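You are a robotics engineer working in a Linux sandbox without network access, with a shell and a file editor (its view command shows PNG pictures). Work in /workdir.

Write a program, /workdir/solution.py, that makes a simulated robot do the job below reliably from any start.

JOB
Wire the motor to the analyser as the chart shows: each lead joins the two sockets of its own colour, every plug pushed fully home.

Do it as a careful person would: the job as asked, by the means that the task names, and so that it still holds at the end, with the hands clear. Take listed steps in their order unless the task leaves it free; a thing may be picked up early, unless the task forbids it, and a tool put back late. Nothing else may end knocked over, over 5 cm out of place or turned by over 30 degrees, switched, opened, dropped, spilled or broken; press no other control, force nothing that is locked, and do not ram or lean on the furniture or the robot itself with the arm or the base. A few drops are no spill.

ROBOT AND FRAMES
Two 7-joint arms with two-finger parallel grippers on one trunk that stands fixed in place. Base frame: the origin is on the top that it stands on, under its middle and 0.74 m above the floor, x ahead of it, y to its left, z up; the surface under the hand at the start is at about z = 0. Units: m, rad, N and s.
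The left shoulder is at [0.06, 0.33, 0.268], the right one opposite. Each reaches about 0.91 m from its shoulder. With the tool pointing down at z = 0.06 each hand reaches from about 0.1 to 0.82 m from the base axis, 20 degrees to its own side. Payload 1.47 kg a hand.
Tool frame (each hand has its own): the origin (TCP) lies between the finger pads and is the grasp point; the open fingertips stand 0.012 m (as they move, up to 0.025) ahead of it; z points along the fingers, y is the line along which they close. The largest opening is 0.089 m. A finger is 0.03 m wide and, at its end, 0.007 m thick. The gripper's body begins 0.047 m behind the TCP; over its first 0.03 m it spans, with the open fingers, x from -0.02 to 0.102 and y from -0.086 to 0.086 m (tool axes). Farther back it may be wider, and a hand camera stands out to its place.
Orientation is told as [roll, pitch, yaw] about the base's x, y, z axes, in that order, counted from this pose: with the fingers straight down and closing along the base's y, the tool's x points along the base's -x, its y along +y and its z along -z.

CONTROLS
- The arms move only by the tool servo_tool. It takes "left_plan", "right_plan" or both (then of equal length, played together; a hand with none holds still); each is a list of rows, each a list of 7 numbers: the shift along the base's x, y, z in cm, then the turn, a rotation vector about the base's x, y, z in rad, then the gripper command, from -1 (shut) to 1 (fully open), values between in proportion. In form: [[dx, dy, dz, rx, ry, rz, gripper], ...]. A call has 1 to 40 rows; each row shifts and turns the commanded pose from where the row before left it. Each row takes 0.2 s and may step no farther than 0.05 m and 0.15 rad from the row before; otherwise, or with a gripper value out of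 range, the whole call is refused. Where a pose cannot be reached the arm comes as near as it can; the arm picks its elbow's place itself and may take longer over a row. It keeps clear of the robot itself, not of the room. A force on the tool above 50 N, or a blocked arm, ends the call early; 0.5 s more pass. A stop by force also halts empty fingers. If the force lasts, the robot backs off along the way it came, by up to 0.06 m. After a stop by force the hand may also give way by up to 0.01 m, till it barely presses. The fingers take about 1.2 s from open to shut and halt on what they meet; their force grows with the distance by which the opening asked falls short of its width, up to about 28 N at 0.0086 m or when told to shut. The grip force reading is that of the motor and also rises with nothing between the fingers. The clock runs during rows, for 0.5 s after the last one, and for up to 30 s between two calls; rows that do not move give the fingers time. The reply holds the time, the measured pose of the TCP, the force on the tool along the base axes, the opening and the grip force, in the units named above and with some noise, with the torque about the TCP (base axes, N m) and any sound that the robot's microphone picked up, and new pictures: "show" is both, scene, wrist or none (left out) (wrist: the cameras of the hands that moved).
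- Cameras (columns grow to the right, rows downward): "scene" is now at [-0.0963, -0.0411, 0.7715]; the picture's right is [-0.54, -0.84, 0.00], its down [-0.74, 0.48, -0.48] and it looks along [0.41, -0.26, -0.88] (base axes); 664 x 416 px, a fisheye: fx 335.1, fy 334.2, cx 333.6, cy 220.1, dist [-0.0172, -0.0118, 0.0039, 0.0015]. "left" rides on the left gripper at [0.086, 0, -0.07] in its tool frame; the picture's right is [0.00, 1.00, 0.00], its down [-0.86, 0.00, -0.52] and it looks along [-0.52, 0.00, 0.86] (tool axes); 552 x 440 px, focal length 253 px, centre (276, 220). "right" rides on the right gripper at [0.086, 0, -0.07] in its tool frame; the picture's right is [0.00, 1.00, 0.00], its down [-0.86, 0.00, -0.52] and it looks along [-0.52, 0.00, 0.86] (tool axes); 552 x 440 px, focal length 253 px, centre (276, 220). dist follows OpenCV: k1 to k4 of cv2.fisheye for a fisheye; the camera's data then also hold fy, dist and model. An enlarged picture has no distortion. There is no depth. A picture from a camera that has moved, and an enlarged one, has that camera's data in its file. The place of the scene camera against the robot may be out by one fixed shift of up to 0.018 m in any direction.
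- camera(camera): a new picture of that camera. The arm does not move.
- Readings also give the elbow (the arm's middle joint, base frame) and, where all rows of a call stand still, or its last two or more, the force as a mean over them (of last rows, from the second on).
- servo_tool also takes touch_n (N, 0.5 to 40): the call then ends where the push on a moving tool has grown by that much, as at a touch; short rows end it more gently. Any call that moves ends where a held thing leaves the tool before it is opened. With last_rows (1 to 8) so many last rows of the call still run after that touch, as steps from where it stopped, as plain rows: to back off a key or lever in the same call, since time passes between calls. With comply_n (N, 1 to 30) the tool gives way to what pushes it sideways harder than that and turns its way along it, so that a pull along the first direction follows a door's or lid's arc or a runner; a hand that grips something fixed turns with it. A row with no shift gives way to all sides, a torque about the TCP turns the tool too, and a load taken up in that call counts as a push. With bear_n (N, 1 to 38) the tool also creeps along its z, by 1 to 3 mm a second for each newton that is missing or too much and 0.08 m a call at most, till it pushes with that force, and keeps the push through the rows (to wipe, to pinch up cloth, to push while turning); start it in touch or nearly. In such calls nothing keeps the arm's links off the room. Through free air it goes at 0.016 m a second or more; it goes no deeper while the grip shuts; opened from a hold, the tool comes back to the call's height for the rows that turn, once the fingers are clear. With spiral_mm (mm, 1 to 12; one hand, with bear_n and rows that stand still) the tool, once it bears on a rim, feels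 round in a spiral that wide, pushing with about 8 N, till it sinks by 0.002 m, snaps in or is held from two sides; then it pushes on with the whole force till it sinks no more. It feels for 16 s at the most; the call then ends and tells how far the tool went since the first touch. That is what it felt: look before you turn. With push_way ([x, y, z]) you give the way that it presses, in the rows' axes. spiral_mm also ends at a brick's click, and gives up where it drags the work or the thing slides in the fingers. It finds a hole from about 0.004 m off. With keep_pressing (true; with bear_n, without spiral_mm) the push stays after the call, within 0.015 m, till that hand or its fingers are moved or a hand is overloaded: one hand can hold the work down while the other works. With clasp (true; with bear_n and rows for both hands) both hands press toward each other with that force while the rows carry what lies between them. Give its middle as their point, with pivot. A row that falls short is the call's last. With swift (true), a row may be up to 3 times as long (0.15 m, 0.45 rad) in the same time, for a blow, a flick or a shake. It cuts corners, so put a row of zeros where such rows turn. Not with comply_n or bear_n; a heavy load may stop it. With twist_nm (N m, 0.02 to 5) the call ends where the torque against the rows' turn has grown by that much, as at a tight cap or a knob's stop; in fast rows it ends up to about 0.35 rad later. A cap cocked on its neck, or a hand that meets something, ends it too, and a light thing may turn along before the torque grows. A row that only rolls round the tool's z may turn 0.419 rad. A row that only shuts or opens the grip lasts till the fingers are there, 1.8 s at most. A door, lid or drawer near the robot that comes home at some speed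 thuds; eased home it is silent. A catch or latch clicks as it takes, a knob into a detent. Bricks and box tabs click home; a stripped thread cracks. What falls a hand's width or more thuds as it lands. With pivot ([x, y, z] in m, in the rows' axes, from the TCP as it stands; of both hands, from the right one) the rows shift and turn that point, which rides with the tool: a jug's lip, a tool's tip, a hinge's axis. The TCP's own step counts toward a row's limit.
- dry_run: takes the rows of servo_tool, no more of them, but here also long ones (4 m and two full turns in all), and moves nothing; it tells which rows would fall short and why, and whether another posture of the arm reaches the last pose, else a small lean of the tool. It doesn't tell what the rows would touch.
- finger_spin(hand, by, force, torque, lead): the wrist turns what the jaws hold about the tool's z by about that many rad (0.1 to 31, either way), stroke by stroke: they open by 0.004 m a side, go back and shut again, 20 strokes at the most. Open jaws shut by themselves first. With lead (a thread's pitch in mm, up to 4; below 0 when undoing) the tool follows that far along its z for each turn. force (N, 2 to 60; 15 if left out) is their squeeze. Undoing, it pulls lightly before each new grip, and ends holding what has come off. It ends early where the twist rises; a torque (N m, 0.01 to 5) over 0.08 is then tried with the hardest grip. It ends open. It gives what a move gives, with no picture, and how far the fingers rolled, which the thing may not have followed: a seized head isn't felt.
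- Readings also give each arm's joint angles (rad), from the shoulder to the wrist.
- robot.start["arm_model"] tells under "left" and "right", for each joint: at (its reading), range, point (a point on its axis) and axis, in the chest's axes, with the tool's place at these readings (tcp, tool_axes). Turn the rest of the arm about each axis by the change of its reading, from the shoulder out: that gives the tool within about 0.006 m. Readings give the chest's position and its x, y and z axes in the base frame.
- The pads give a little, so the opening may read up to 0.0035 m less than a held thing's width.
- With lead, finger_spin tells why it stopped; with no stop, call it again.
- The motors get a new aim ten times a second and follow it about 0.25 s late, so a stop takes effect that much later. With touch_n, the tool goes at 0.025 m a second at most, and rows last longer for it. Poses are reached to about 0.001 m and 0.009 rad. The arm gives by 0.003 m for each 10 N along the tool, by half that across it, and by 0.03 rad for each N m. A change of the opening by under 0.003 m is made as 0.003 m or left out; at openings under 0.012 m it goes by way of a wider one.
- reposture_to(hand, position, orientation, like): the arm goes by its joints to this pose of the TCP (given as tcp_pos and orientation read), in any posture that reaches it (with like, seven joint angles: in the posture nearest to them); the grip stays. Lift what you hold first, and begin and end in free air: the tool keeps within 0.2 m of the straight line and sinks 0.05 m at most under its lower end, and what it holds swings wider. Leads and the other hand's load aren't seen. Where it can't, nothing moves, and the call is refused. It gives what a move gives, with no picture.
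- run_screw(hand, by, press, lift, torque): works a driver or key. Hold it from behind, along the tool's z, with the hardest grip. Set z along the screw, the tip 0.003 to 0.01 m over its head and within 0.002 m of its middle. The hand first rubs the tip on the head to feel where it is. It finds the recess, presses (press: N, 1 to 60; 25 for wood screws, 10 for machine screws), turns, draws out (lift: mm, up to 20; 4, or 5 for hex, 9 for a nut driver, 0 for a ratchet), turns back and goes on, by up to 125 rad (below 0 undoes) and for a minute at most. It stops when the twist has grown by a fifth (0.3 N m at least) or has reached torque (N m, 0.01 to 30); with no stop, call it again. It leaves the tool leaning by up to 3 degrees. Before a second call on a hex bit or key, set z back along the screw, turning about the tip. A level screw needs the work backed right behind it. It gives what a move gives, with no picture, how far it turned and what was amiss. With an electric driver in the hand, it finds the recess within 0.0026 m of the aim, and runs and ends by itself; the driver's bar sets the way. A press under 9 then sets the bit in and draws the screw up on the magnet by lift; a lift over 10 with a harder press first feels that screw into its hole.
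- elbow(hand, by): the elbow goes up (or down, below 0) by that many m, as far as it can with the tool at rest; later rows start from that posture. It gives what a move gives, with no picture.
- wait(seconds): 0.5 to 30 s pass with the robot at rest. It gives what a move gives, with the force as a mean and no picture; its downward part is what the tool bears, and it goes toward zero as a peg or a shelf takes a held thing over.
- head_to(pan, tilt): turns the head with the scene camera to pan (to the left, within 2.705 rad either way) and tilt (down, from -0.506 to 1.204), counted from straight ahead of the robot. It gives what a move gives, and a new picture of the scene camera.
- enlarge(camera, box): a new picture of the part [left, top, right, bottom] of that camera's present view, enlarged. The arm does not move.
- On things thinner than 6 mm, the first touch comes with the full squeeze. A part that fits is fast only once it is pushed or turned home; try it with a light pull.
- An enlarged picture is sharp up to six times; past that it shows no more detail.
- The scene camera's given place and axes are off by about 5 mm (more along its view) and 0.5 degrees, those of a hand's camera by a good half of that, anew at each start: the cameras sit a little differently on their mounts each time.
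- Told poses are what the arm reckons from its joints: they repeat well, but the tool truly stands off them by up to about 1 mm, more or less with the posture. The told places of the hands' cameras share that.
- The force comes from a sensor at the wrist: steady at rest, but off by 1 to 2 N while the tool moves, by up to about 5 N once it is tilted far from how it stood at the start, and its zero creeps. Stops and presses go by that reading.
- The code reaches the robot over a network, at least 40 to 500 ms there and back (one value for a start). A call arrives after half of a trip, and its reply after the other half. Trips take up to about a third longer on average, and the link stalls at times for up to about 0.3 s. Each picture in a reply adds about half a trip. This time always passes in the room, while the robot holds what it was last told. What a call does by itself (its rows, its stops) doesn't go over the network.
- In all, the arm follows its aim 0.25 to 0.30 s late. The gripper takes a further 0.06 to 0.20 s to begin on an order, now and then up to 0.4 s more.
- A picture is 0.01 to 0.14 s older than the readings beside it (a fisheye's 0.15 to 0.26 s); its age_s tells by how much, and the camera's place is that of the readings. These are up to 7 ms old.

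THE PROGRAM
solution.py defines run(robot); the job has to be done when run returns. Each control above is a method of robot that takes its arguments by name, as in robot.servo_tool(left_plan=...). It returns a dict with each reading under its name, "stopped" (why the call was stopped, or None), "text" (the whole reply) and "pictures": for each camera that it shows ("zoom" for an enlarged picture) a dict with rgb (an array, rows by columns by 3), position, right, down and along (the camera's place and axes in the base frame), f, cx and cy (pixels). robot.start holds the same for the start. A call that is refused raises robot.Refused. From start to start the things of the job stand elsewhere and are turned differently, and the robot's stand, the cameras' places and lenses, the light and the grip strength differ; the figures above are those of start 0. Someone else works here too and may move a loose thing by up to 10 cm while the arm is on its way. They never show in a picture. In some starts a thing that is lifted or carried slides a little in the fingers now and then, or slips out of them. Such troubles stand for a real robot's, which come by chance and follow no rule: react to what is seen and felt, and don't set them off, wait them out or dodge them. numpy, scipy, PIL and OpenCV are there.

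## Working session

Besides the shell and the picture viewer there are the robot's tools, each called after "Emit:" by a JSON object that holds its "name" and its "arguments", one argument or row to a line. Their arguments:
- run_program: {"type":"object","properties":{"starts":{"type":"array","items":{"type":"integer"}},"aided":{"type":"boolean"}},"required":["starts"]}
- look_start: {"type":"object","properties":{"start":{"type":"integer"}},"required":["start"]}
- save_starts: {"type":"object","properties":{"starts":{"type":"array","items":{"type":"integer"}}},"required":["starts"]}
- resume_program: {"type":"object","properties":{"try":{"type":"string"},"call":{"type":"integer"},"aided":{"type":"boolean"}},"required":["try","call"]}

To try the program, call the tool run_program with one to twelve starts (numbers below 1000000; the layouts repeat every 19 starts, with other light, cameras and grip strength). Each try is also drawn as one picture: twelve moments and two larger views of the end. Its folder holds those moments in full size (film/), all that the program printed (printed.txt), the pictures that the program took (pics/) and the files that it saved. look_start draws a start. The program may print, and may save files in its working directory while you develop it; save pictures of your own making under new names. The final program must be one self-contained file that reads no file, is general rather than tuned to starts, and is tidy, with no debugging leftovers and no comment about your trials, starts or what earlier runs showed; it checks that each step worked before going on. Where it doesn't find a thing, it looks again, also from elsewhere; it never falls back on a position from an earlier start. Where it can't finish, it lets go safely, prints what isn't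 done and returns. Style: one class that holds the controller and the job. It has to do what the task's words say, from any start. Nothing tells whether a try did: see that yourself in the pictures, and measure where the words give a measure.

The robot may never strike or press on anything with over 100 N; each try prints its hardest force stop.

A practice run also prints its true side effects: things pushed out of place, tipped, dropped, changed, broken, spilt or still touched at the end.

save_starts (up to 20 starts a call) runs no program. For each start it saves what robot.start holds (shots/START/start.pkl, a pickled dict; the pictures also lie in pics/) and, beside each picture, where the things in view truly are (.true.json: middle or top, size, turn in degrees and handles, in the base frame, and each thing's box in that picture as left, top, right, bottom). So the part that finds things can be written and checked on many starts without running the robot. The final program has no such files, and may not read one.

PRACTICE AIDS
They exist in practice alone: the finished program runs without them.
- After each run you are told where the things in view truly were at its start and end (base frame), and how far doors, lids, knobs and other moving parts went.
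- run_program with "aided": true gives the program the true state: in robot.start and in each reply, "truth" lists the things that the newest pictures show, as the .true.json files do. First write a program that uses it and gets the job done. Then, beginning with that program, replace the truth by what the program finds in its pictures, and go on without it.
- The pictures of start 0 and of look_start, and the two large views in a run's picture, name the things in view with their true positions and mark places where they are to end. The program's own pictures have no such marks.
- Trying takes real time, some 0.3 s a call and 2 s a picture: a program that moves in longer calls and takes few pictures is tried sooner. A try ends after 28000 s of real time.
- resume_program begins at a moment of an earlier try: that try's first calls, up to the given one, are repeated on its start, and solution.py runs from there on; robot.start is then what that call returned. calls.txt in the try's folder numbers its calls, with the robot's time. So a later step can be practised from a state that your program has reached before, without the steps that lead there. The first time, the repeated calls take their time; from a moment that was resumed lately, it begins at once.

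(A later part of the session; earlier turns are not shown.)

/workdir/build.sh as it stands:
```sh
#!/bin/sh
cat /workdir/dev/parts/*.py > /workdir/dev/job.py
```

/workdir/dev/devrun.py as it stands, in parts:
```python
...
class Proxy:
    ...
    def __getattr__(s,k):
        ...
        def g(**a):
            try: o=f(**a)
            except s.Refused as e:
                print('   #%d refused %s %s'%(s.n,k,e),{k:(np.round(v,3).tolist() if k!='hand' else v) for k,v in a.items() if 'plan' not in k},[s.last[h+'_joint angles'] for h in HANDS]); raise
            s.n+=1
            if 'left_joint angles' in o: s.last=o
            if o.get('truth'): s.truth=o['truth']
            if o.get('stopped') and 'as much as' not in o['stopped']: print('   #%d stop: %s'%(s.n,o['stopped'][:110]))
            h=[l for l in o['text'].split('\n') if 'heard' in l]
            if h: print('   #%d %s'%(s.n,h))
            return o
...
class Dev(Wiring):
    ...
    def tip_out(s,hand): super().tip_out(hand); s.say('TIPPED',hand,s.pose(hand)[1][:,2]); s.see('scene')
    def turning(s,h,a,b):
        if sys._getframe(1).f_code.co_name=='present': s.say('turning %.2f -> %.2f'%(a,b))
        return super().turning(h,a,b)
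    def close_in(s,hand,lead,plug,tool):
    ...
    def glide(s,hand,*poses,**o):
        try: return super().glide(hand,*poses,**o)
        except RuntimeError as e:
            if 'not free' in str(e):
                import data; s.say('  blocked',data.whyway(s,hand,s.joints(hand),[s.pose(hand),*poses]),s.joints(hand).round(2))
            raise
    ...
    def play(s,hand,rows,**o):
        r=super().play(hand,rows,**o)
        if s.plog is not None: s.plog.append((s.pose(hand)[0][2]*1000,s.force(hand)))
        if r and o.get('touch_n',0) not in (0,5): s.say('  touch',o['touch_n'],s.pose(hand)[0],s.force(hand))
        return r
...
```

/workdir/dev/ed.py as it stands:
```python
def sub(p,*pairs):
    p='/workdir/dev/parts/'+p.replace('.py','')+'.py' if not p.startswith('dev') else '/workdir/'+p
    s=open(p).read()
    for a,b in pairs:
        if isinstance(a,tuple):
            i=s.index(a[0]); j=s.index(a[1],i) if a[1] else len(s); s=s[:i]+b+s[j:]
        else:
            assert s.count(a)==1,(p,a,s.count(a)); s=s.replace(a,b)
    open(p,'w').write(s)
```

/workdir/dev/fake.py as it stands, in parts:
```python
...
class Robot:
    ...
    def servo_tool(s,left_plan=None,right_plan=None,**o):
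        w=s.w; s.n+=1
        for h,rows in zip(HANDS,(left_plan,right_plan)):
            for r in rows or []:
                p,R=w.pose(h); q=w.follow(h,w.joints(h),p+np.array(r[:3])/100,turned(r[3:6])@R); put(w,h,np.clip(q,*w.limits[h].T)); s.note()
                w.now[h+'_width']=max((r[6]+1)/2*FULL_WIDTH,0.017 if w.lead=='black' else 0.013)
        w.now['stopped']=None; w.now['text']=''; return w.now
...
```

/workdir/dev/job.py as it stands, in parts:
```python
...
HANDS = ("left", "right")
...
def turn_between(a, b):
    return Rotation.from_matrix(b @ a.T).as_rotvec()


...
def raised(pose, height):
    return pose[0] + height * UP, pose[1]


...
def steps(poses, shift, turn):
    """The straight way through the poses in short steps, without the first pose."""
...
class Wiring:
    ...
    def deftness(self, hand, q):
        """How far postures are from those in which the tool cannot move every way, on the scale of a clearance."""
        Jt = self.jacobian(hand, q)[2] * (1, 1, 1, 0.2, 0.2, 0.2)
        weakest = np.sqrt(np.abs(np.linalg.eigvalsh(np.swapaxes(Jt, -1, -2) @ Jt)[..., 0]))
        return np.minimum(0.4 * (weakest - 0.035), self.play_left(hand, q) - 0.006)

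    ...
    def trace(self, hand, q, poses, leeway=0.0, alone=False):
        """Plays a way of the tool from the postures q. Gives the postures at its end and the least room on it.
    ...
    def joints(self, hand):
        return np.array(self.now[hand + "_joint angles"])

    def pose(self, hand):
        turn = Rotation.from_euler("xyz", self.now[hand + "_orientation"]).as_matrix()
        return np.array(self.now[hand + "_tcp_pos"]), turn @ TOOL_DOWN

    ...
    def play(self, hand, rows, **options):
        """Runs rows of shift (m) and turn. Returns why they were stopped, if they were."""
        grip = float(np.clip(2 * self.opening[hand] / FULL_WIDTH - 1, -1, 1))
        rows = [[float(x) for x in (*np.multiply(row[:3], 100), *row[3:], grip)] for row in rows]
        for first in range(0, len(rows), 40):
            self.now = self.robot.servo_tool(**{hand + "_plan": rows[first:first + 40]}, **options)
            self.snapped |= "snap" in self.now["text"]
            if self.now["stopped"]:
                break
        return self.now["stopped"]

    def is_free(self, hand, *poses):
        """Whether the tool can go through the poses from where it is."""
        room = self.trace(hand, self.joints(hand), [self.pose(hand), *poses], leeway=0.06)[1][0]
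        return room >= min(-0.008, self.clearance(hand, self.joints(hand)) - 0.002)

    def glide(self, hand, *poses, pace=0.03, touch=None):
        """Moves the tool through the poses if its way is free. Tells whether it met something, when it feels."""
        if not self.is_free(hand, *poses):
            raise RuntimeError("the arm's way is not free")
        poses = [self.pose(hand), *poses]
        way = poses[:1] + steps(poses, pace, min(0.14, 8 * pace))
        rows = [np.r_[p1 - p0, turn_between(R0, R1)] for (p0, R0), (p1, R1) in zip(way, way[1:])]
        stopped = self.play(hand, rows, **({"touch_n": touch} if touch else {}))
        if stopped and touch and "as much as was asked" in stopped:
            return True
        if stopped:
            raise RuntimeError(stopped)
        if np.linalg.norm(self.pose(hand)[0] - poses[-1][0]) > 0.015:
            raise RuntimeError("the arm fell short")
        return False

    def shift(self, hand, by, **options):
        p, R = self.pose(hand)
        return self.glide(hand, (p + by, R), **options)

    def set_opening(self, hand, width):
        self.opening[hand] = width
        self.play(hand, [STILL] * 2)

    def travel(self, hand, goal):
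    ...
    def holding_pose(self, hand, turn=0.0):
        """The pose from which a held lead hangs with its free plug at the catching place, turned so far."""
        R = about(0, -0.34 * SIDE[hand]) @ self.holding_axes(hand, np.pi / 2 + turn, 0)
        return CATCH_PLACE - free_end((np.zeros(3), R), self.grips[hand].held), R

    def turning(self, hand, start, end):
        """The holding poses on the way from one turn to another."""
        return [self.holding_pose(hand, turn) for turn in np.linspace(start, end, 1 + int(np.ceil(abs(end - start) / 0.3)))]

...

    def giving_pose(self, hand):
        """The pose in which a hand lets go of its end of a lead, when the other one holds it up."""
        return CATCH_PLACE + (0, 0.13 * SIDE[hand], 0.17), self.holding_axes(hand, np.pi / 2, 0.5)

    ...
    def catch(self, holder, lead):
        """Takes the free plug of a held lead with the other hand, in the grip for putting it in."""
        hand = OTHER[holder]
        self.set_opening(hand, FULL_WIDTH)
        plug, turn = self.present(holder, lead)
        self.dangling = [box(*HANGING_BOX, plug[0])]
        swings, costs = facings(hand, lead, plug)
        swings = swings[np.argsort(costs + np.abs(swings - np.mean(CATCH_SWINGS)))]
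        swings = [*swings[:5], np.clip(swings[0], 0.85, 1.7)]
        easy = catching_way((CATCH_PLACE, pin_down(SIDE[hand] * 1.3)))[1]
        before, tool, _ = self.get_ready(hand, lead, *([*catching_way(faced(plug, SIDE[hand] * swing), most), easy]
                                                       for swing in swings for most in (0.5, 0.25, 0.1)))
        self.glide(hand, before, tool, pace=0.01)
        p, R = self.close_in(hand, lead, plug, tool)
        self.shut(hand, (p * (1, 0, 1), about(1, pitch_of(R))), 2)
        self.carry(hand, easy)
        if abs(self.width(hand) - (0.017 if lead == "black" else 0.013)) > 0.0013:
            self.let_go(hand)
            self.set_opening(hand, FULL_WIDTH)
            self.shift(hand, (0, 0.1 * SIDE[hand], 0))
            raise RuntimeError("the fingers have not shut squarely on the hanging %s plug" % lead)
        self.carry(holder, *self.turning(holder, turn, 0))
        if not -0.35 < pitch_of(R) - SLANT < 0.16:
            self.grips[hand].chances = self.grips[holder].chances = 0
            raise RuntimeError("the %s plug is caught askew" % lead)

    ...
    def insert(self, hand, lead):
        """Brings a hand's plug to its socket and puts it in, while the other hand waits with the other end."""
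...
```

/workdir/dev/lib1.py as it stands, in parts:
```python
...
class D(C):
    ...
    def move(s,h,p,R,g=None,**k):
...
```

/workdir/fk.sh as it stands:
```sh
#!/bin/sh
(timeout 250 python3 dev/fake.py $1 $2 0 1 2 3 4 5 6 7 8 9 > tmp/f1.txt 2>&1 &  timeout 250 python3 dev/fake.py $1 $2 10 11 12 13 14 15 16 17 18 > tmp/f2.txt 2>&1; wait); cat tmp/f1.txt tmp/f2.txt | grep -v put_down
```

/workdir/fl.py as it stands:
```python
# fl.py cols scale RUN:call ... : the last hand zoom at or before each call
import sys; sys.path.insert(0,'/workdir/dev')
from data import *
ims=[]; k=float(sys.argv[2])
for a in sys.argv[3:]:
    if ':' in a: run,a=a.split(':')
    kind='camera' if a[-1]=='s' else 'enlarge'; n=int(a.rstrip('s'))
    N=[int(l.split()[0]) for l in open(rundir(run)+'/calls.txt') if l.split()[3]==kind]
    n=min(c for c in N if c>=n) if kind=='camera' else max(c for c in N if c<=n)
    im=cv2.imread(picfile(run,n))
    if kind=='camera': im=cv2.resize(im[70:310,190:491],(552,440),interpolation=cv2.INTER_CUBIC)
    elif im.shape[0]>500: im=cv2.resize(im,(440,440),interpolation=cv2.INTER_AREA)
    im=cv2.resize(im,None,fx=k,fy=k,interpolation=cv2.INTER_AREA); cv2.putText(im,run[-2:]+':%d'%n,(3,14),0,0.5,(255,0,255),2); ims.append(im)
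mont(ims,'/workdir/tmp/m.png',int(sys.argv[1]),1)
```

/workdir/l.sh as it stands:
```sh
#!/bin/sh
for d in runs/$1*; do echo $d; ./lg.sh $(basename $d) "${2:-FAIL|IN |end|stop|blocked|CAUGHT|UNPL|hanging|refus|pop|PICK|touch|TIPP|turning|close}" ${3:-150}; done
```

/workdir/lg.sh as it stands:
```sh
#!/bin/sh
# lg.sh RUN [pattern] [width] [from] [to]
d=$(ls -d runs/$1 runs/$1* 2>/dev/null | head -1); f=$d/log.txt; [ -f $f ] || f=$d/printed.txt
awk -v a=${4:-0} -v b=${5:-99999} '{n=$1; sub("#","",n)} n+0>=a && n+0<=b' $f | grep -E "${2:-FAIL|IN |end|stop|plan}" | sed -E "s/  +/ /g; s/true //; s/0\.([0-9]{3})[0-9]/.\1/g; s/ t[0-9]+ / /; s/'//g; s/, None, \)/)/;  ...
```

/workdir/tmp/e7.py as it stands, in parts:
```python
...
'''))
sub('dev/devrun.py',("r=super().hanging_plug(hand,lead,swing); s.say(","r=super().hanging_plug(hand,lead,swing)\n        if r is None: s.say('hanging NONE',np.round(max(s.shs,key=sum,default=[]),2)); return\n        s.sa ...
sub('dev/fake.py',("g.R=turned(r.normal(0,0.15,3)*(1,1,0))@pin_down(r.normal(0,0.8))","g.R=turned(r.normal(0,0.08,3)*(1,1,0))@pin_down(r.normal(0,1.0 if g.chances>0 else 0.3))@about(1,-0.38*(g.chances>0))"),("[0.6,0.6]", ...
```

```bash
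cd /workdir; python3 - <<'E'
import sys; sys.path.insert(0,'/workdir/dev')
from ed import sub
sub('30_arm',(('    def glide(self','    def shift(self'),'''    def glide(self, hand, *poses, pace=0.03, touch=None):
        """Moves the tool through the poses while its way is free. Tells whether it met something, when it feels.

        The arm picks its elbow's place itself, so a long way is checked anew stretch by stretch.
        """
        way = steps([self.pose(hand), *poses], pace, min(0.14, 8 * pace))
        stretch = min(40, round(0.12 / pace))
        last = self.pose(hand)
        for first in range(0, len(way), stretch):
            if not self.is_free(hand, *(way[first:] if first else poses)):
                raise RuntimeError("the arm's way is not free")
            part = way[first:first + stretch]
            rows = [np.r_[p1 - p0, turn_between(R0, R1)] for (p0, R0), (p1, R1) in zip([last, *part], part)]
            stopped = self.play(hand, rows, **({"touch_n": touch} if touch else {}))
            if stopped and touch and "as much as was asked" in stopped:
                return True
            if stopped:
                raise RuntimeError(stopped)
            last = part[-1]
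            if np.linalg.norm(self.pose(hand)[0] - last[0]) > 0.015:
                raise RuntimeError("the arm fell short")
        return False

'''),(('''        for first in range(0, len(rows), 40):''','''        return self.now["stopped"]'''),'''        self.now = self.robot.servo_tool(**{hand + "_plan": rows}, **options)
        self.snapped |= "snap" in self.now["text"]
'''))
sub('55_plan',(('    def turning(self','    def giving_pose'),'''    def turning(self, hand, start, end, dip=0.07):
        """The poses from one turn to another. They dip, since a plug that hangs still may not follow a small move."""
        turns = np.linspace(start, end, 1 + int(np.ceil(abs(end - start) / 0.3)))
        return [raised(self.holding_pose(hand, turn), -dip) for turn in turns] + [self.holding_pose(hand, end)]

    def turning_range(self, hand, start):
        """The least and the greatest turn that a holding hand can make with ease."""
        free = [start]
        for end in np.arange(-3.2, 2.1, 0.4):
            q, room = self.trace(hand, self.joints(hand), [self.pose(hand), *self.turning(hand, start, end)], alone=True)
            free += [end] * bool(min(room, self.deftness(hand, q)) > 0)
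        return min(free), max(free)

'''))
sub('58_lead',("self.turning(holder, turn, 0)","self.turning(holder, turn, 0, dip=0)"))
sub('dev/devrun.py',("def turning(s,h,a,b):","def turning(s,h,a,b,**k):"),("super().turning(h,a,b)","super().turning(h,a,b,**k)"),
("            if 'left_joint angles' in o: s.last=o\n","""            if 'left_joint angles' in o:
                s.last=o; open('joints.txt','a').write('%d %s %s\\n'%(s.n,k,json.dumps([o[h+x] for h in HANDS for x in ('_joint angles','_tcp_pos','_ft_force','_width')])))
"""))
E
./build.sh;  ./fk.sh 0 0 | grep -v "in 8"; ./fk.sh 1 0 | grep -B1 "^  "
```

```text
     1 bla:the black plug is caught ask[catch]
     2 bla:the arm's way is not free[insert together] l wall4:-10@1.0
     1 bla:the black plug is caught ask[catch]
3 in 6 calls 401 far 0.298 big 1.3 16s
     6 yel:the left hand has no posture[catch get_ready]
--
17 in 8 calls 380 far 0.303 big 2.0 9s
     1 bla:the black plug is caught ask[catch]
18 in 8 calls 471 far 0.297 big 2.0 11s
     1 bla:the black plug is caught ask[catch]
     2 bla:the arm's way is not free[insert] l chart7:31@0.7
```

```bash
cd /workdir; cat > solution.py <<'E'
import sys; sys.path.insert(0,'/workdir/dev'); import devrun
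def run(robot): devrun.go(robot,setbacks=5)
E
```

```text
(no output)
```

Emit:
{"name": "run_program", "arguments": {
  "starts": [57,59,61,62],
  "aided": true
}}

```text
start 57: the program ran to its end; ended at 2132 s after 1228 calls; force stops 0; side effects: b lead is still touched; b lead is still touched; picture: runs/047_start57/film.png
truly, at the start (base frame, m): blue phase lead middle [0.315, -0.232, 0.004]; blue phase plug middle [0.255, -0.146, 0.006], turned 81.0 degrees; blue phase plug middle [0.248, -0.187, 0.006], turned 81.0 degrees; yellow phase lead middle [0.308, 0.246, 0.003]; yellow phase plug middle [0.211, 0.294, 0.006], turned 75.0 degrees; yellow phase plug middle [0.2, 0.253, 0.006], turned 75.0 degrees; orange phase lead middle [0.301, 0.138, 0.003]; orange phase plug middle [0.194, 0.155, 0.006], turned 92.0 degrees; orange phase plug middle [0.196, 0.113, 0.006], turned 92.0 degrees; sensor lead middle [0.254, -0.234, 0.003]; sensor plug middle [0.153, -0.196, 0.006], turned 102.0 degrees; sensor plug middle [0.161, -0.237, 0.006], turned 102.0 degrees; motor test rig middle [0.375, -0.053, 0.027], turned -91.0 degrees; wiring chart middle [0.613, -0.073, 0.133], turned -101.0 degrees
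truly, at the end (base frame, m): blue phase lead middle [0.321, 0.003, 0.085]; blue phase plug middle [0.342, 0.072, 0.055], turned -88.0 degrees; blue phase plug middle [0.338, -0.116, 0.054], turned -124.0 degrees; yellow phase lead middle [0.431, -0.029, 0.173]; yellow phase plug middle [0.452, 0.04, 0.187], turned -132.0 degrees; yellow phase plug middle [0.407, -0.123, 0.153], turned 149.0 degrees; orange phase lead middle [0.289, -0.069, 0.087]; orange phase plug middle [0.336, -0.176, 0.055], turned -175.0 degrees; orange phase plug middle [0.34, 0.012, 0.054], turned -83.0 degrees; sensor lead middle [0.344, -0.077, 0.078]; sensor plug middle [0.34, -0.019, 0.057], turned -91.0 degrees; sensor plug middle [0.339, -0.084, 0.058], turned -93.0 degrees; motor test rig middle [0.375, -0.053, 0.027], turned -91.0 degrees; wiring chart middle [0.613, -0.073, 0.133], turned -101.0 degrees

start 59: the program ran to its end; ended at 2029 s after 1173 calls; force stops 0; side effects: a lead is still touched; picture: runs/047_start59/film.png
truly, at the start (base frame, m): blue phase lead middle [0.403, -0.207, 0.003]; blue phase plug middle [0.295, -0.226, 0.006], turned 115.0 degrees; blue phase plug middle [0.312, -0.264, 0.006], turned 115.0 degrees; yellow phase lead middle [0.296, 0.229, 0.003]; yellow phase plug middle [0.191, 0.257, 0.006], turned 86.0 degrees; yellow phase plug middle [0.188, 0.215, 0.006], turned 86.0 degrees; orange phase lead middle [0.28, 0.147, 0.003]; orange phase plug middle [0.175, 0.139, 0.006], turned 99.0 degrees; orange phase plug middle [0.182, 0.098, 0.006], turned 99.0 degrees; sensor lead middle [0.45, -0.344, 0.003]; sensor plug middle [0.357, -0.356, 0.006], turned 125.0 degrees; sensor plug middle [0.381, -0.39,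 0.006], turned 125.0 degrees; wiring chart middle [0.595, -0.127, 0.133], turned -90.0 degrees; motor test rig middle [0.346, -0.025, 0.027], turned -81.0 degrees
truly, at the end (base frame, m): blue phase lead middle [0.333, -0.002, 0.147]; blue phase plug middle [0.424, -0.076, 0.191], turned 169.0 degrees; blue phase plug middle [0.292, 0.092, 0.055], turned -80.0 degrees; yellow phase lead middle [0.259, -0.034, 0.083]; yellow phase plug middle [0.325, -0.124, 0.055], turned -165.0 degrees; yellow phase plug middle [0.296, 0.062, 0.054], turned -55.0 degrees; orange phase lead middle [0.27, -0.053, 0.087]; orange phase plug middle [0.33, -0.153, 0.055], turned -173.0 degrees; orange phase plug middle [0.301, 0.032, 0.055], turned -67.0 degrees; sensor lead middle [0.291, -0.035, 0.092]; sensor plug middle [0.316, -0.063, 0.057], turned -83.0 degrees; sensor plug middle [0.306, 0.001, 0.058], turned -79.0 degrees; motor test rig middle [0.347, -0.025, 0.027], turned -81.0 degrees; wiring chart middle [0.595, -0.127, 0.133], turned -90.0 degrees

start 61: the program ran to its end; ended at 634 s after 339 calls; force stops 0; side effects: b lead is still touched; b lead is still touched; picture: runs/047_start61/film.png
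truly, at the start (base frame, m): blue phase lead middle [0.281, -0.201, 0.003]; blue phase plug middle [0.182, -0.167, 0.006], turned 118.0 degrees; blue phase plug middle [0.202, -0.204, 0.006], turned 118.0 degrees; yellow phase lead middle [0.276, 0.276, 0.003]; yellow phase plug middle [0.169, 0.26, 0.006], turned 109.0 degrees; yellow phase plug middle [0.183, 0.221, 0.006], turned 109.0 degrees; orange phase lead middle [0.375, 0.183, 0.003]; orange phase plug middle [0.268, 0.198, 0.006], turned 93.0 degrees; orange phase plug middle [0.27, 0.156, 0.006], turned 93.0 degrees; sensor lead middle [0.367, -0.327, 0.003]; sensor plug middle [0.268, -0.288, 0.006], turned 80.0 degrees; sensor plug middle [0.261, -0.33, 0.006], turned 80.0 degrees; motor test rig middle [0.359, -0.044, 0.027], turned -73.0 degrees; wiring chart middle [0.63, -0.022, 0.133], turned -102.0 degrees
truly, at the end (base frame, m): blue phase lead middle [0.281, -0.201, 0.003]; blue phase plug middle [0.182, -0.167, 0.006], turned 118.0 degrees; blue phase plug middle [0.202, -0.204, 0.006], turned 118.0 degrees; yellow phase lead middle [0.386, -0.002, 0.178]; yellow phase plug middle [0.402, 0.066, 0.191], turned -171.0 degrees; yellow phase plug middle [0.41, -0.1, 0.159], turned -135.0 degrees; orange phase lead middle [0.375, 0.183, 0.003]; orange phase plug middle [0.268, 0.198, 0.006], turned 93.0 degrees; orange phase plug middle [0.27, 0.156, 0.006], turned 93.0 degrees; sensor lead middle [0.367, -0.327, 0.003]; sensor plug middle [0.268, -0.288, 0.006], turned 80.0 degrees; sensor plug middle [0.261, -0.33, 0.006], turned 80.0 degrees; motor test rig middle [0.359, -0.044, 0.027], turned -73.0 degrees; wiring chart middle [0.63, -0.022, 0.133], turned -102.0 degrees

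start 62: the program ran to its end; ended at 1968 s after 986 calls; force stops 0; side effects: a lead is still touched; picture: runs/047_start62/film.png
truly, at the start (base frame, m): blue phase lead middle [0.269, -0.145, 0.003]; blue phase plug middle [0.179, -0.082, 0.006], turned 79.0 degrees; yellow phase lead middle [0.246, 0.243, 0.003]; yellow phase plug middle [0.159, 0.242, 0.006], turned 71.0 degrees; yellow phase plug middle [0.145, 0.203, 0.006], turned 71.0 degrees; orange phase lead middle [0.404, 0.248, 0.003]; orange phase plug middle [0.321, 0.277, 0.006], turned 78.0 degrees; orange phase plug middle [0.312, 0.236, 0.006], turned 78.0 degrees; sensor lead middle [0.347, -0.315, 0.003]; sensor plug middle [0.249, -0.275, 0.006], turned 79.0 degrees; sensor plug middle [0.241, -0.316, 0.006], turned 79.0 degrees; motor test rig middle [0.323, 0.036, 0.027], turned -94.0 degrees; wiring chart middle [0.575, 0.08, 0.133], turned -81.0 degrees
truly, at the end (base frame, m): blue phase lead middle [0.343, 0.07, 0.154]; blue phase plug middle [0.296, 0.162, 0.054], turned -46.0 degrees; blue phase plug middle [0.391, -0.034, 0.19], turned -136.0 degrees; yellow phase lead middle [0.256, 0.034, 0.077]; yellow phase plug middle [0.28, -0.055, 0.055], turned -104.0 degrees; yellow phase plug middle [0.294, 0.132, 0.055], turned 134.0 degrees; orange phase lead middle [0.404, 0.248, 0.003]; orange phase plug middle [0.321, 0.277, 0.006], turned 78.0 degrees; orange phase plug middle [0.312, 0.236, 0.006], turned 78.0 degrees; sensor lead middle [0.281, -0.001, 0.072]; sensor plug middle [0.289, 0.069, 0.057], turned -94.0 degrees; sensor plug middle [0.285, 0.007, 0.057], turned -93.0 degrees; motor test rig middle [0.323, 0.036, 0.027], turned -94.0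 degrees; wiring chart middle [0.575, 0.08, 0.133], turned -81.0 degrees
```

```bash
cd /workdir; ./l.sh 047 "FAIL|end|stop|blocked|UNPL|refus|pop|touch|TIPP|turning" 150
```

```text
runs/047_start57
#86 touch 7 [ .253 -.189 .028] [-0.4 0. 2.9]
#142 turning 0.00 -> 0.40
#323 FAIL the black plug is caught askew [advance, catch]
#890 FAIL the yellow socket of the motor is not seen [advance, insert, enter, look_at_socket]
#913 FAIL the yellow socket of the motor is not seen [advance, insert, enter, look_at_socket]
 #928 [heard: pop]
#930 UNPLUGGED right
#966 turning 0.30 -> -0.35
#1021 FAIL the yellow socket of the motor is not seen [advance, insert, enter, look_at_socket]
#1126 FAIL the yellow socket of the motor is not seen [advance, insert, enter, look_at_socket]
 #1141 [heard: pop]
#1143 UNPLUGGED right
#1224 FAIL the yellow socket of the motor is not seen [advance, insert, enter, look_at_socket]
#1228 end 6 {yellow: 5, black: 1, blue: 0, orange: 0}
runs/047_start59
#478 turning 0.00 -> -3.20
#727 FAIL the blue socket of the analyser is not seen [advance, insert, enter, look_at_socket]
#813 FAIL the blue socket of the analyser is not seen [advance, insert, enter, look_at_socket]
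 #828 [heard: pop]
#830 UNPLUGGED left
#865 turning 0.30 -> -0.20
#917 FAIL the blue socket of the analyser is not seen [advance, insert, enter, look_at_socket]
#1001 FAIL the blue socket of the analyser is not seen [advance, insert, enter, look_at_socket]
#1014 touch 8 [.301 .093 .080] [-1.5 1.3 0.6]
 #1016 [heard: pop]
#1018 UNPLUGGED left
#1092 FAIL the blue socket of the analyser is not seen [advance, insert, enter, look_at_socket]
#1169 FAIL the blue socket of the analyser is not seen [advance, insert, enter, look_at_socket]
#1173 end 7 {yellow: 0, black: 0, blue: 6, orange: 0}
runs/047_start61
#125 FAIL the yellow socket of the analyser is not seen [advance, insert, enter, look_at_socket]
#142 FAIL the yellow socket of the motor is not seen [advance, insert, enter, look_at_socket]
#167 FAIL the yellow socket of the analyser is not seen [advance, insert, enter, look_at_socket]
#243 FAIL the yellow socket of the analyser is not seen [advance, insert, enter, look_at_socket]
#260 FAIL the yellow socket of the motor is not seen [advance, insert, enter, look_at_socket]
#335 FAIL the yellow socket of the motor is not seen [advance, insert, enter, look_at_socket]
#339 end 0 {yellow: 6, black: 0, blue: 0, orange: 0}
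runs/047_start62
#48 turning 0.00 -> -0.50
#98 turning 0.00 -> -1.10
#259 turning 0.00 -> 0.36
#308 turning 0.00 -> -0.77
#547 FAIL the blue socket of the analyser is not seen [advance, insert, enter, look_at_socket]
#621 FAIL the blue socket of the analyser is not seen [advance, insert, enter, look_at_socket]
 #636 [heard: pop]
#638 UNPLUGGED left
#673 turning 0.30 -> -0.05
#724 FAIL the blue socket of the analyser is not seen [advance, insert, enter, look_at_socket]
#803 FAIL the blue socket of the analyser is not seen [advance, insert, enter, look_at_socket]
 #818 [heard: pop]
#820 UNPLUGGED left
#891 FAIL the blue socket of the analyser is not seen [advance, insert, enter, look_at_socket]
#982 FAIL the blue socket of the analyser is not seen [advance, insert, enter, look_at_socket]
#986 end 5 {yellow: 0, black: 0, blue: 6, orange: 0}
```

```bash
cd /workdir; python3 fl.py 3 0.8 047_start57:890 047_start59:727 047_start61:125 142 047_start62:547 621; ./lg.sh 047_start61 "look|peck" 170 100 170;  ./lg.sh 047_start59 "look|peck" 170 690 730; cat dev/parts/14_vision.py | sed -n '/^def stencil/,$p'
```

```text
#114 look [-10.6 -0.2 30.8] b36.0 err [-0.8 -0.2 -1.2] yaw17 tilt89 z16.8 way [31.1 0.9] blind [0.6 0.4] [0.33 0.57 0.66 0.53]
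#124 peck [-0.1 0.4 -3.5]
#125 FAIL the yellow socket of the analyser is not seen [advance, insert, enter, look_at_socket]
#142 FAIL the yellow socket of the motor is not seen [advance, insert, enter, look_at_socket]
#159 look [-10.5 -0.7 30.7] b36.2 err [-0.5 0.6 -0.5] yaw17 tilt89 z15.5 way [27.9 0.9] blind [-1. 0.1] [0.32 0.54 0.65 0.46]
#166 peck [ 0.3 0.1 -3.6]
#167 FAIL the yellow socket of the analyser is not seen [advance, insert, enter, look_at_socket]
#716 look [-11.5 1.8 30.4] b34.8 err [ 0.2 -2.3 1. ] yaw-77 tilt89 z16.0 way [27.3 0.7] blind [0.1 1.5] [0.26 0.62 0.62 0.3 ]
#726 peck [ 0.8 -0.3 -0.5]
#727 FAIL the blue socket of the analyser is not seen [advance, insert, enter, look_at_socket]
def stencil(res, *patches):
    """A pattern from patches (x from, x to, y from, y to, value); later ones cover earlier ones."""
    reach = np.abs(np.array(patches)[:, :4]).reshape(-1, 2, 2).max((0, 2))
    x, y = np.meshgrid(*(np.arange(-n, n + 1) * res for n in np.ceil(reach / res)), indexing="ij")
    pattern = np.zeros(x.shape, np.float32)
    for x0, x1, y0, y1, value in patches:
        pattern[(x >= x0) & (x <= x1) & (y >= y0) & (y <= y1)] = value
    return np.where(pattern > 0, pattern / pattern[pattern > 0].sum(), pattern / -pattern[pattern < 0].sum())


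def level_grid(middle, half, res):
    x, y = np.meshgrid(*(np.arange(-h, h, res) for h in half), indexing="ij")
    return np.stack([x, y, 0 * x], -1) + middle


def search(plan, pattern, yaws):
    """For each cell of a plan, the best score of a pattern turned about its middle, and the yaw of that."""
    size = int(np.hypot(*pattern.shape)) // 2 * 2 + 1
    scores = []
    for yaw in yaws:
        warp = cv2.getRotationMatrix2D((np.array(pattern.shape[::-1]) - 1) / 2, np.degrees(yaw), 1)
        warp[:, 2] += (size - np.array(pattern.shape[::-1])) / 2
        kernel = cv2.warpAffine(pattern, warp, (size, size))
        scores.append(cv2.filter2D(plan.astype(np.float32), -1, kernel, borderType=cv2.BORDER_CONSTANT))
    return np.max(scores, 0), np.asarray(yaws)[np.argmax(scores, 0)]
```

View /workdir/tmp/m.png

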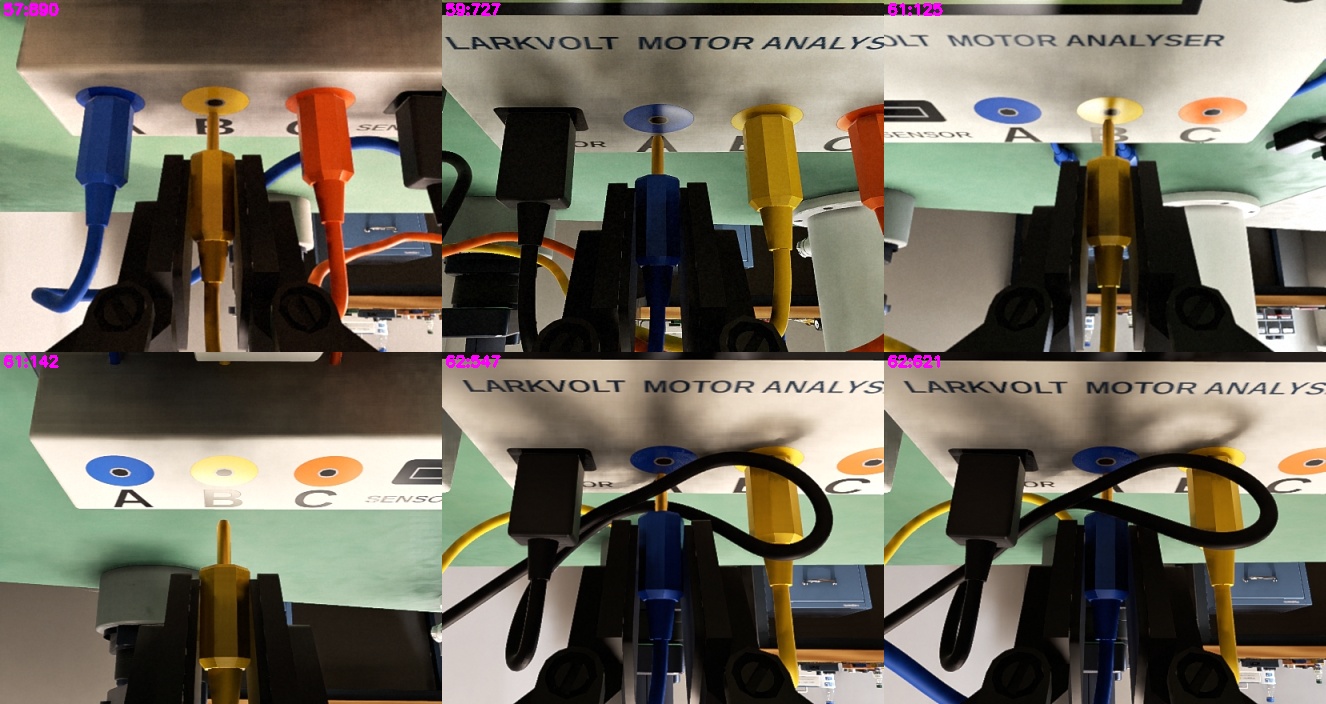

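```bash
cd /workdir; cat dev/parts/12_views.py; sed -n '1,/^def fit/p' dev/parts/14_vision.py; cat dev/data.py
```

```text
def project(view, points):
    x, y, z = np.moveaxis((points - view["position"]) @ view["axes"], -1, 0)
    if view.get("model") == "fisheye":
        r = np.maximum(np.hypot(x, y), 1e-9)
        angle = np.arctan2(r, z)
        scale = angle * np.polyval(np.r_[view["dist"][::-1], 1], angle ** 2) / r
    else:
        scale = 1 / np.maximum(z, 1e-6)
    return np.stack([view["f"] * x * scale + view["cx"], view.get("fy", view["f"]) * y * scale + view["cy"]], -1)


def corrected(view, error):
    """The view with its camera shifted and turned on its mount."""
    mount = view["mount"]
    return dict(view, position=view["position"] + mount @ error[:3], axes=turned(mount @ error[3:]) @ view["axes"])


def sample(view, points, image=None):
    """What the picture shows at points of the room; NaN outside the picture."""
    uv = (project(view, points) - 0.5).astype(np.float32).reshape(-1, points.shape[-2], 2)
    image = view["image"] if image is None else image
    out = cv2.remap(image, np.clip(uv, -9, 9999), None, cv2.INTER_LINEAR, borderValue=(np.nan,) * 3)
    return out.reshape(points.shape[:-1] + image.shape[2:])


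def ramp(value, start, end):
    return np.clip((value - start) / (end - start), 0, 1)


def paint(colours, name):
    """How surely colours (red, green, blue from 0 to 1) are of a paint; 0 where nothing is seen."""
    flat = np.nan_to_num(colours, nan=1.0).astype(np.float32).reshape(-1, 1, 3)
    hue, saturation, value = cv2.cvtColor(flat, cv2.COLOR_RGB2HSV).reshape(-1, 3).T.reshape((3,) + colours.shape[:-1])

    def hued(name):
        a, b, c, d = HUES[name]
        return ramp(hue, a, b) * ramp(hue, d, c)

    green = hued("green") * ramp(saturation, 0.08, 0.2) * ramp(saturation * value, 0.02, 0.05)
    vivid = ramp(saturation, 0.3, 0.5) * ramp(saturation * value, 0.1, 0.2)
    if name == "green":
        return green
    if name == "black":
        return ramp(value, 0.5, 0.33) * (1 - green) * (1 - vivid)
    if name == "silver":
        return ramp(value, 0.08, 0.2) * (1 - green) * (1 - vivid)
    if name == "white":
        return ramp(value, 0.4, 0.6) * ramp(saturation, 0.3, 0.18)
    if name == "vivid":
        return vivid * (1 - green)
    if name == "gold":
        return hued(name) * ramp(saturation, 0.1, 0.3)
    return hued(name) * vivid


def levelled(rgb):
    """A picture's colours as if it were exposed for the green table."""
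    image = np.float32(rgb) / 255
    coarse = image[::6, ::6]
    table = coarse[paint(coarse, "green") > 0.8][:, 1]
    return image * float(np.clip(0.45 / np.median(table), 0.5, 1.6)) if len(table) > 100 else image


def circle(corners):
    angles = (np.arange(corners) + 0.5) * 2 * np.pi / corners
    return np.column_stack([np.cos(angles), np.sin(angles)])


def oblong(half_x, half_y, rounding):
    return np.sign(circle(12)) * (half_x - rounding, half_y - rounding) + rounding * circle(12)


def solid(*sections):
    """The corners of a convex part from its cross-sections, each a z and an outline."""
    return np.array([(x, y, z) for z, outline in sections for x, y in outline])


def plug_parts(lead):
    """A plug's body, boot and pin from the middle of its shoulder, z along the pin and y across its wider side."""
    boot = solid((-0.0342, 0.00285 * circle(12)), (-0.024, 0.0043 * circle(12))), lead
    if lead == "black":
        body, end, tongue = oblong(0.006, 0.0085, 0.0012), oblong(0.0051, 0.0076, 0.0006), oblong(0.00225, 0.006, 0.0003)
        return [(solid((-0.024, end), (-0.023, body), (-0.001, body), (0, end)), lead), boot,
                (solid((0, tongue), (0.0075, tongue), (0.009, tongue * (0.6, 0.9))), "silver")]
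    body, pin = 0.00704 * circle(8), 0.0018 * circle(12)
    return [(solid((-0.0242, 0.74 * body), (-0.022, body), (-0.0012, body), (0, 0.9 * body)), lead), boot,
            (solid((0, pin), (0.0118, pin), (0.0137, 0.68 * pin)), "gold")]


def telling_parts(lead):
    """Two sets of parts that show where a held plug is. A black plug's rear face gleams and is left out."""
    body, boot, pin = plug_parts(lead)
    if lead != "black":
        return [body, boot, pin], [pin]
    front = np.maximum(body[0], (-1, -1, -0.014)), lead
    return [front, pin], [front]


def socket_mark(y, colour):
    edge = oblong(0.008, 0.0115, 0.002) if colour == "black" else 0.00925 * circle(24)
    return solid((FACE, edge + (ROW, y))), colour


def rig_parts():
    """The marks on the rig's white faces: sockets, keys and display."""
    sockets = [socket_mark(y, "vivid") for places in ROUND_SOCKETS.values() for y in places]
    sockets += [socket_mark(y, "black") for y in FLAT_SOCKETS.values()]
    marks = [0.005 * circle(16) + (x, -0.128) for x in (0.0195, 0.0415)] + [oblong(0.0205, 0.046, 0.0001) + (0.031, -0.066)]
    return sockets + [(solid((FACE, mark)), "black") for mark in marks]


def outline(view, parts, pose):
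    """Points on a thing's outline in a view: their places on the thing, outward normals and parts' numbers."""
    p, R = pose
    pixel = np.linalg.norm(p - view["position"]) / view["f"]
    hulls = []
    for corners, _ in parts:
        uv = project(view, corners @ R.T + p).clip(-1e4, 1e4).astype(np.float32)
        order = cv2.convexHull(uv, returnPoints=False)[:, 0]
        way = np.roll(uv[order], -1, 0) - uv[order]
        hulls.append((corners[order], uv[order], np.linalg.norm(way, axis=1), unit(way)[:, ::-1] * (1, -1)))
    found = []
    for k, (corners, uv, length, normal) in enumerate(hulls):
        ends = np.cumsum(length)
        at = np.arange(0.5, ends[-1], max(0.001 / pixel, 1.5))
        side = np.searchsorted(ends, at)
        back = ((ends[side] - at) / np.maximum(length[side], 1e-9))[:, None]
        after = (side + 1) % len(uv)
        spots = uv[after] + back * (uv[side] - uv[after])
        clear = np.ones(len(at), bool)
        for _, other, _, outward in hulls[:k] + hulls[k + 1:]:
            clear &= (spots @ outward.T - (other * outward).sum(1)).max(1) > 0.0004 / pixel
        points = corners[after] + back * (corners[side] - corners[after])
        found.append((points[clear], normal[side][clear], np.full(clear.sum(), k)))
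    return [np.concatenate(column) for column in zip(*found)]


def edges(view, parts, pose, reach):
    """Looks across a thing's outline for its true edge. Gives points, normals, the edge's pixels and its strength."""
    points, normals, part = outline(view, parts, pose)
    placed = points @ pose[1].T + pose[0]
    uv = project(view, placed)
    seen = ((uv > 3) & (uv < np.array(view["image"].shape[1::-1]) - 3)).all(1)
    points, normals, part, uv = points[seen], normals[seen], part[seen], uv[seen]
    if not seen.any():
        return points, normals, uv, np.zeros(0), 1.0
    pixel = np.linalg.norm(placed[seen] - view["position"], axis=1).mean() / view["f"]
    step = max(reach / pixel / 10, 0.5)
    span, half = max(int(reach / pixel / step), 3), int(np.clip(np.ceil(1.5 / step), 2, 3))
    across = np.arange(-span - half, span + half + 1) * step
    grid = (uv[:, None, None] - 0.5 + across[:, None, None] * normals[:, None, None]
            + max(step, 0.7) * np.array([[-1], [0], [1]]) * (normals[:, ::-1] * (1, -1))[:, None, None])
    profile = cv2.remap(view["image"], grid.astype(np.float32).reshape(len(uv), -1, 2), None, cv2.INTER_LINEAR,
                        borderMode=cv2.BORDER_REPLICATE).reshape(len(uv), -1, 3, 3).mean(2)
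    window = np.lib.stride_tricks.sliding_window_view(profile, half, axis=1).mean(-1)
    inner, outer = window[:, :-half - 1], window[:, half + 1:]
    change = np.linalg.norm(inner - outer, axis=-1) / np.clip((inner + outer).mean(-1) + 0.2, 0, 1)
    gate = np.zeros_like(change)
    for name in {name for _, name in parts}:
        mine = np.isin(part, [k for k, (_, other) in enumerate(parts) if other == name])
        if mine.any():
            alike = 0.6 if name in ("gold", "silver") else 0.95
            differs = 1 - alike * paint(outer[mine], name)
            if name == "black":
                differs = np.maximum(differs, ramp(outer[mine].sum(-1) / (inner[mine].sum(-1) + 0.03), 1.2, 1.8))
            gate[mine] = paint(inner[mine], name) * differs
    near = cv2.dilate(gate, np.ones((1, 3)))
    peak = change >= cv2.dilate(change, np.ones((1, 3)))
    strength = near * peak * ramp(change, 0.02, 0.2)
    rows = np.arange(len(uv))
    best = (strength * np.exp(-0.5 * np.linspace(-1, 1, 2 * span + 1) ** 2))[:, 1:-1].argmax(1) + 1
    before, top, after = (change[rows, best + k] for k in (-1, 0, 1))
    offset = best - span + np.clip(0.5 * (before - after) / np.minimum(before - 2 * top + after, -1e-6), -0.5, 0.5)
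    return points, normals, uv + step * offset[:, None] * normals, strength[rows, best], pixel


def fit(arrange, spread, reaches=NEAR):
import sys,pickle,json,time,types,glob,os; sys.path[:0]=['/workdir/dev','/workdir']
from job import *
import job
from mont import mont
np.set_printoptions(precision=4,suppress=True,linewidth=200)
def W(s=0): return Wiring(types.SimpleNamespace(Refused=KeyError,start=pickle.load(open(f'/workdir/shots/{s%19}/start.pkl','rb'))))
def truth(s): return json.load(open(f'/workdir/shots/{s%19}/pics/000_scene.true.json'))['things']
def load(f,cam='scene'):
    p=json.load(open(f[:-4]+'.json')); p={k:(np.array(v) if isinstance(v,list) else v) for k,v in p.items()}
    p['rgb']=cv2.imread(f)[...,::-1].copy()
    v=dict(p,camera=cam,axes=np.column_stack([p['right'],p['down'],p['along']]),image=np.float32(p['rgb'])/255,mount=np.eye(3))
    if cam!='scene':
        c,s=np.cos(0.5435),np.sin(0.5435)
        v['mount']=v['axes']@np.array([[0,1,0],[-c,0,-s],[-s,0,c]]); v['tcp']=v['position']-v['mount']@CAMERA_PLACE; v['width']=0.03
    return v
def thaw(v): return dict(v,image=levelled(v['rgb']))
def draw(view,items,scale=1,crop=None,reach=None):
    im=cv2.resize(view['rgb'][...,::-1],None,fx=scale,fy=scale,interpolation=cv2.INTER_CUBIC); allp=[]
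    for parts,pose in items:
        pts,n,k=outline(view,parts,pose); uv=project(view,pts@pose[1].T+pose[0])*scale; allp.append(uv)
        for u in uv:
            if np.abs(u).max()<1e4: cv2.circle(im,(int(u[0]),int(u[1])),1,(255,0,255),-1)
        if reach:
            _,_,f,st,_=edges(view,parts,pose,reach)
            for u,a in zip(f*scale,st):
                if a>0.3: cv2.circle(im,(int(u[0]),int(u[1])),1,(255,255,0),-1)
    if crop:
        c=np.vstack(allp).mean(0); im=cv2.getRectSubPix(im,(crop,crop),(float(c[0]),float(c[1])))
    return im
def why(w,hand,q,floor=0.0):
    "name of the tightest constraint for one posture"
    b=w.balls(hand,q); mv=BALL_LINK>=2; c=b[mv]; r=(BALL_RADIUS+BALL_MARGIN)[mv]; L=BALL_LINK[mv]; out={}
    names=['post']*3+['wall']*(len(w.room)-4)+['chart']+['rig']*3+['plug']*18
    for n,bx in zip(names,w.obstacles()):
        g=box_gap(c,[bx])-r; out['%s%d'%(n,L[g.argmin()])]=min(g.min(),out.get('%s%d'%(n,L[g.argmin()]),1))
    o=HANDS[hand=='left']; ob=w.balls(o,w.joints(o)); out['arm']=(np.linalg.norm(c[:,None]-ob,axis=-1)-BALL_RADIUS-0.02-r[:,None]).min()
    g=c[:,2]-r; out['table%d'%L[g.argmin()]]=g.min()
    i,j=SELF_PAIRS; out['self']=(np.linalg.norm(b[i]-b[j],axis=-1)-BALL_RADIUS[i]-BALL_RADIUS[j]-0.01).min()
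    lo,hi=w.limits[hand].T; e=np.minimum(q-lo,hi-q); out['q%d'%(e.argmin()+1)]=0.15*(e.min()-0.04)
    k=min(out,key=out.get); return k,out[k]
def whyway(w,hand,q,poses):
    worst=(why(w,hand,q),0); S=steps(poses,0.035,0.2)
    for n,(p,R) in enumerate(S):
        a=w.follow(hand,q,p,R); c=why(w,hand,a); sm=0.2*(0.55-np.abs(a-q).max()); q=a
        if sm<c[1]: c=('jump',sm)
        if c[1]<worst[0][1]: worst=(c,(n+1)/len(S))
        if c[1]<-0.03: break
    return '%s:%.0f@%.1f'%(worst[0][0],worst[0][1]*1000,worst[1])
def rundir(run): return sorted(glob.glob('/workdir/runs/%s*'%run))[0]
def picfile(run,n):
    d=rundir(run); calls=[int(l.split()[0]) for l in open(d+'/calls.txt') if l.split()[3] in('head_to','camera','enlarge')]
    fs=[f for f in sorted(glob.glob(d+'/pics/*.png'),key=lambda f:int(os.path.basename(f).split('_')[0])) if '/000_' not in f]
    return dict(zip(calls[::-1],fs[::-1]))[n]
def V(run,n):
    v=pickle.load(open('%s/v%04d.pkl'%(rundir(run),n),'rb')); v['rgb']=cv2.imread(picfile(run,n))[...,::-1].copy(); return thaw(v)
def S(run,n):
    st,now=pickle.load(open('%s/s%04d.pkl'%(rundir(run),n),'rb')); w=Wiring.__new__(Wiring); w.__dict__.update(st); w.now=now; w.bench=None; return w
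```

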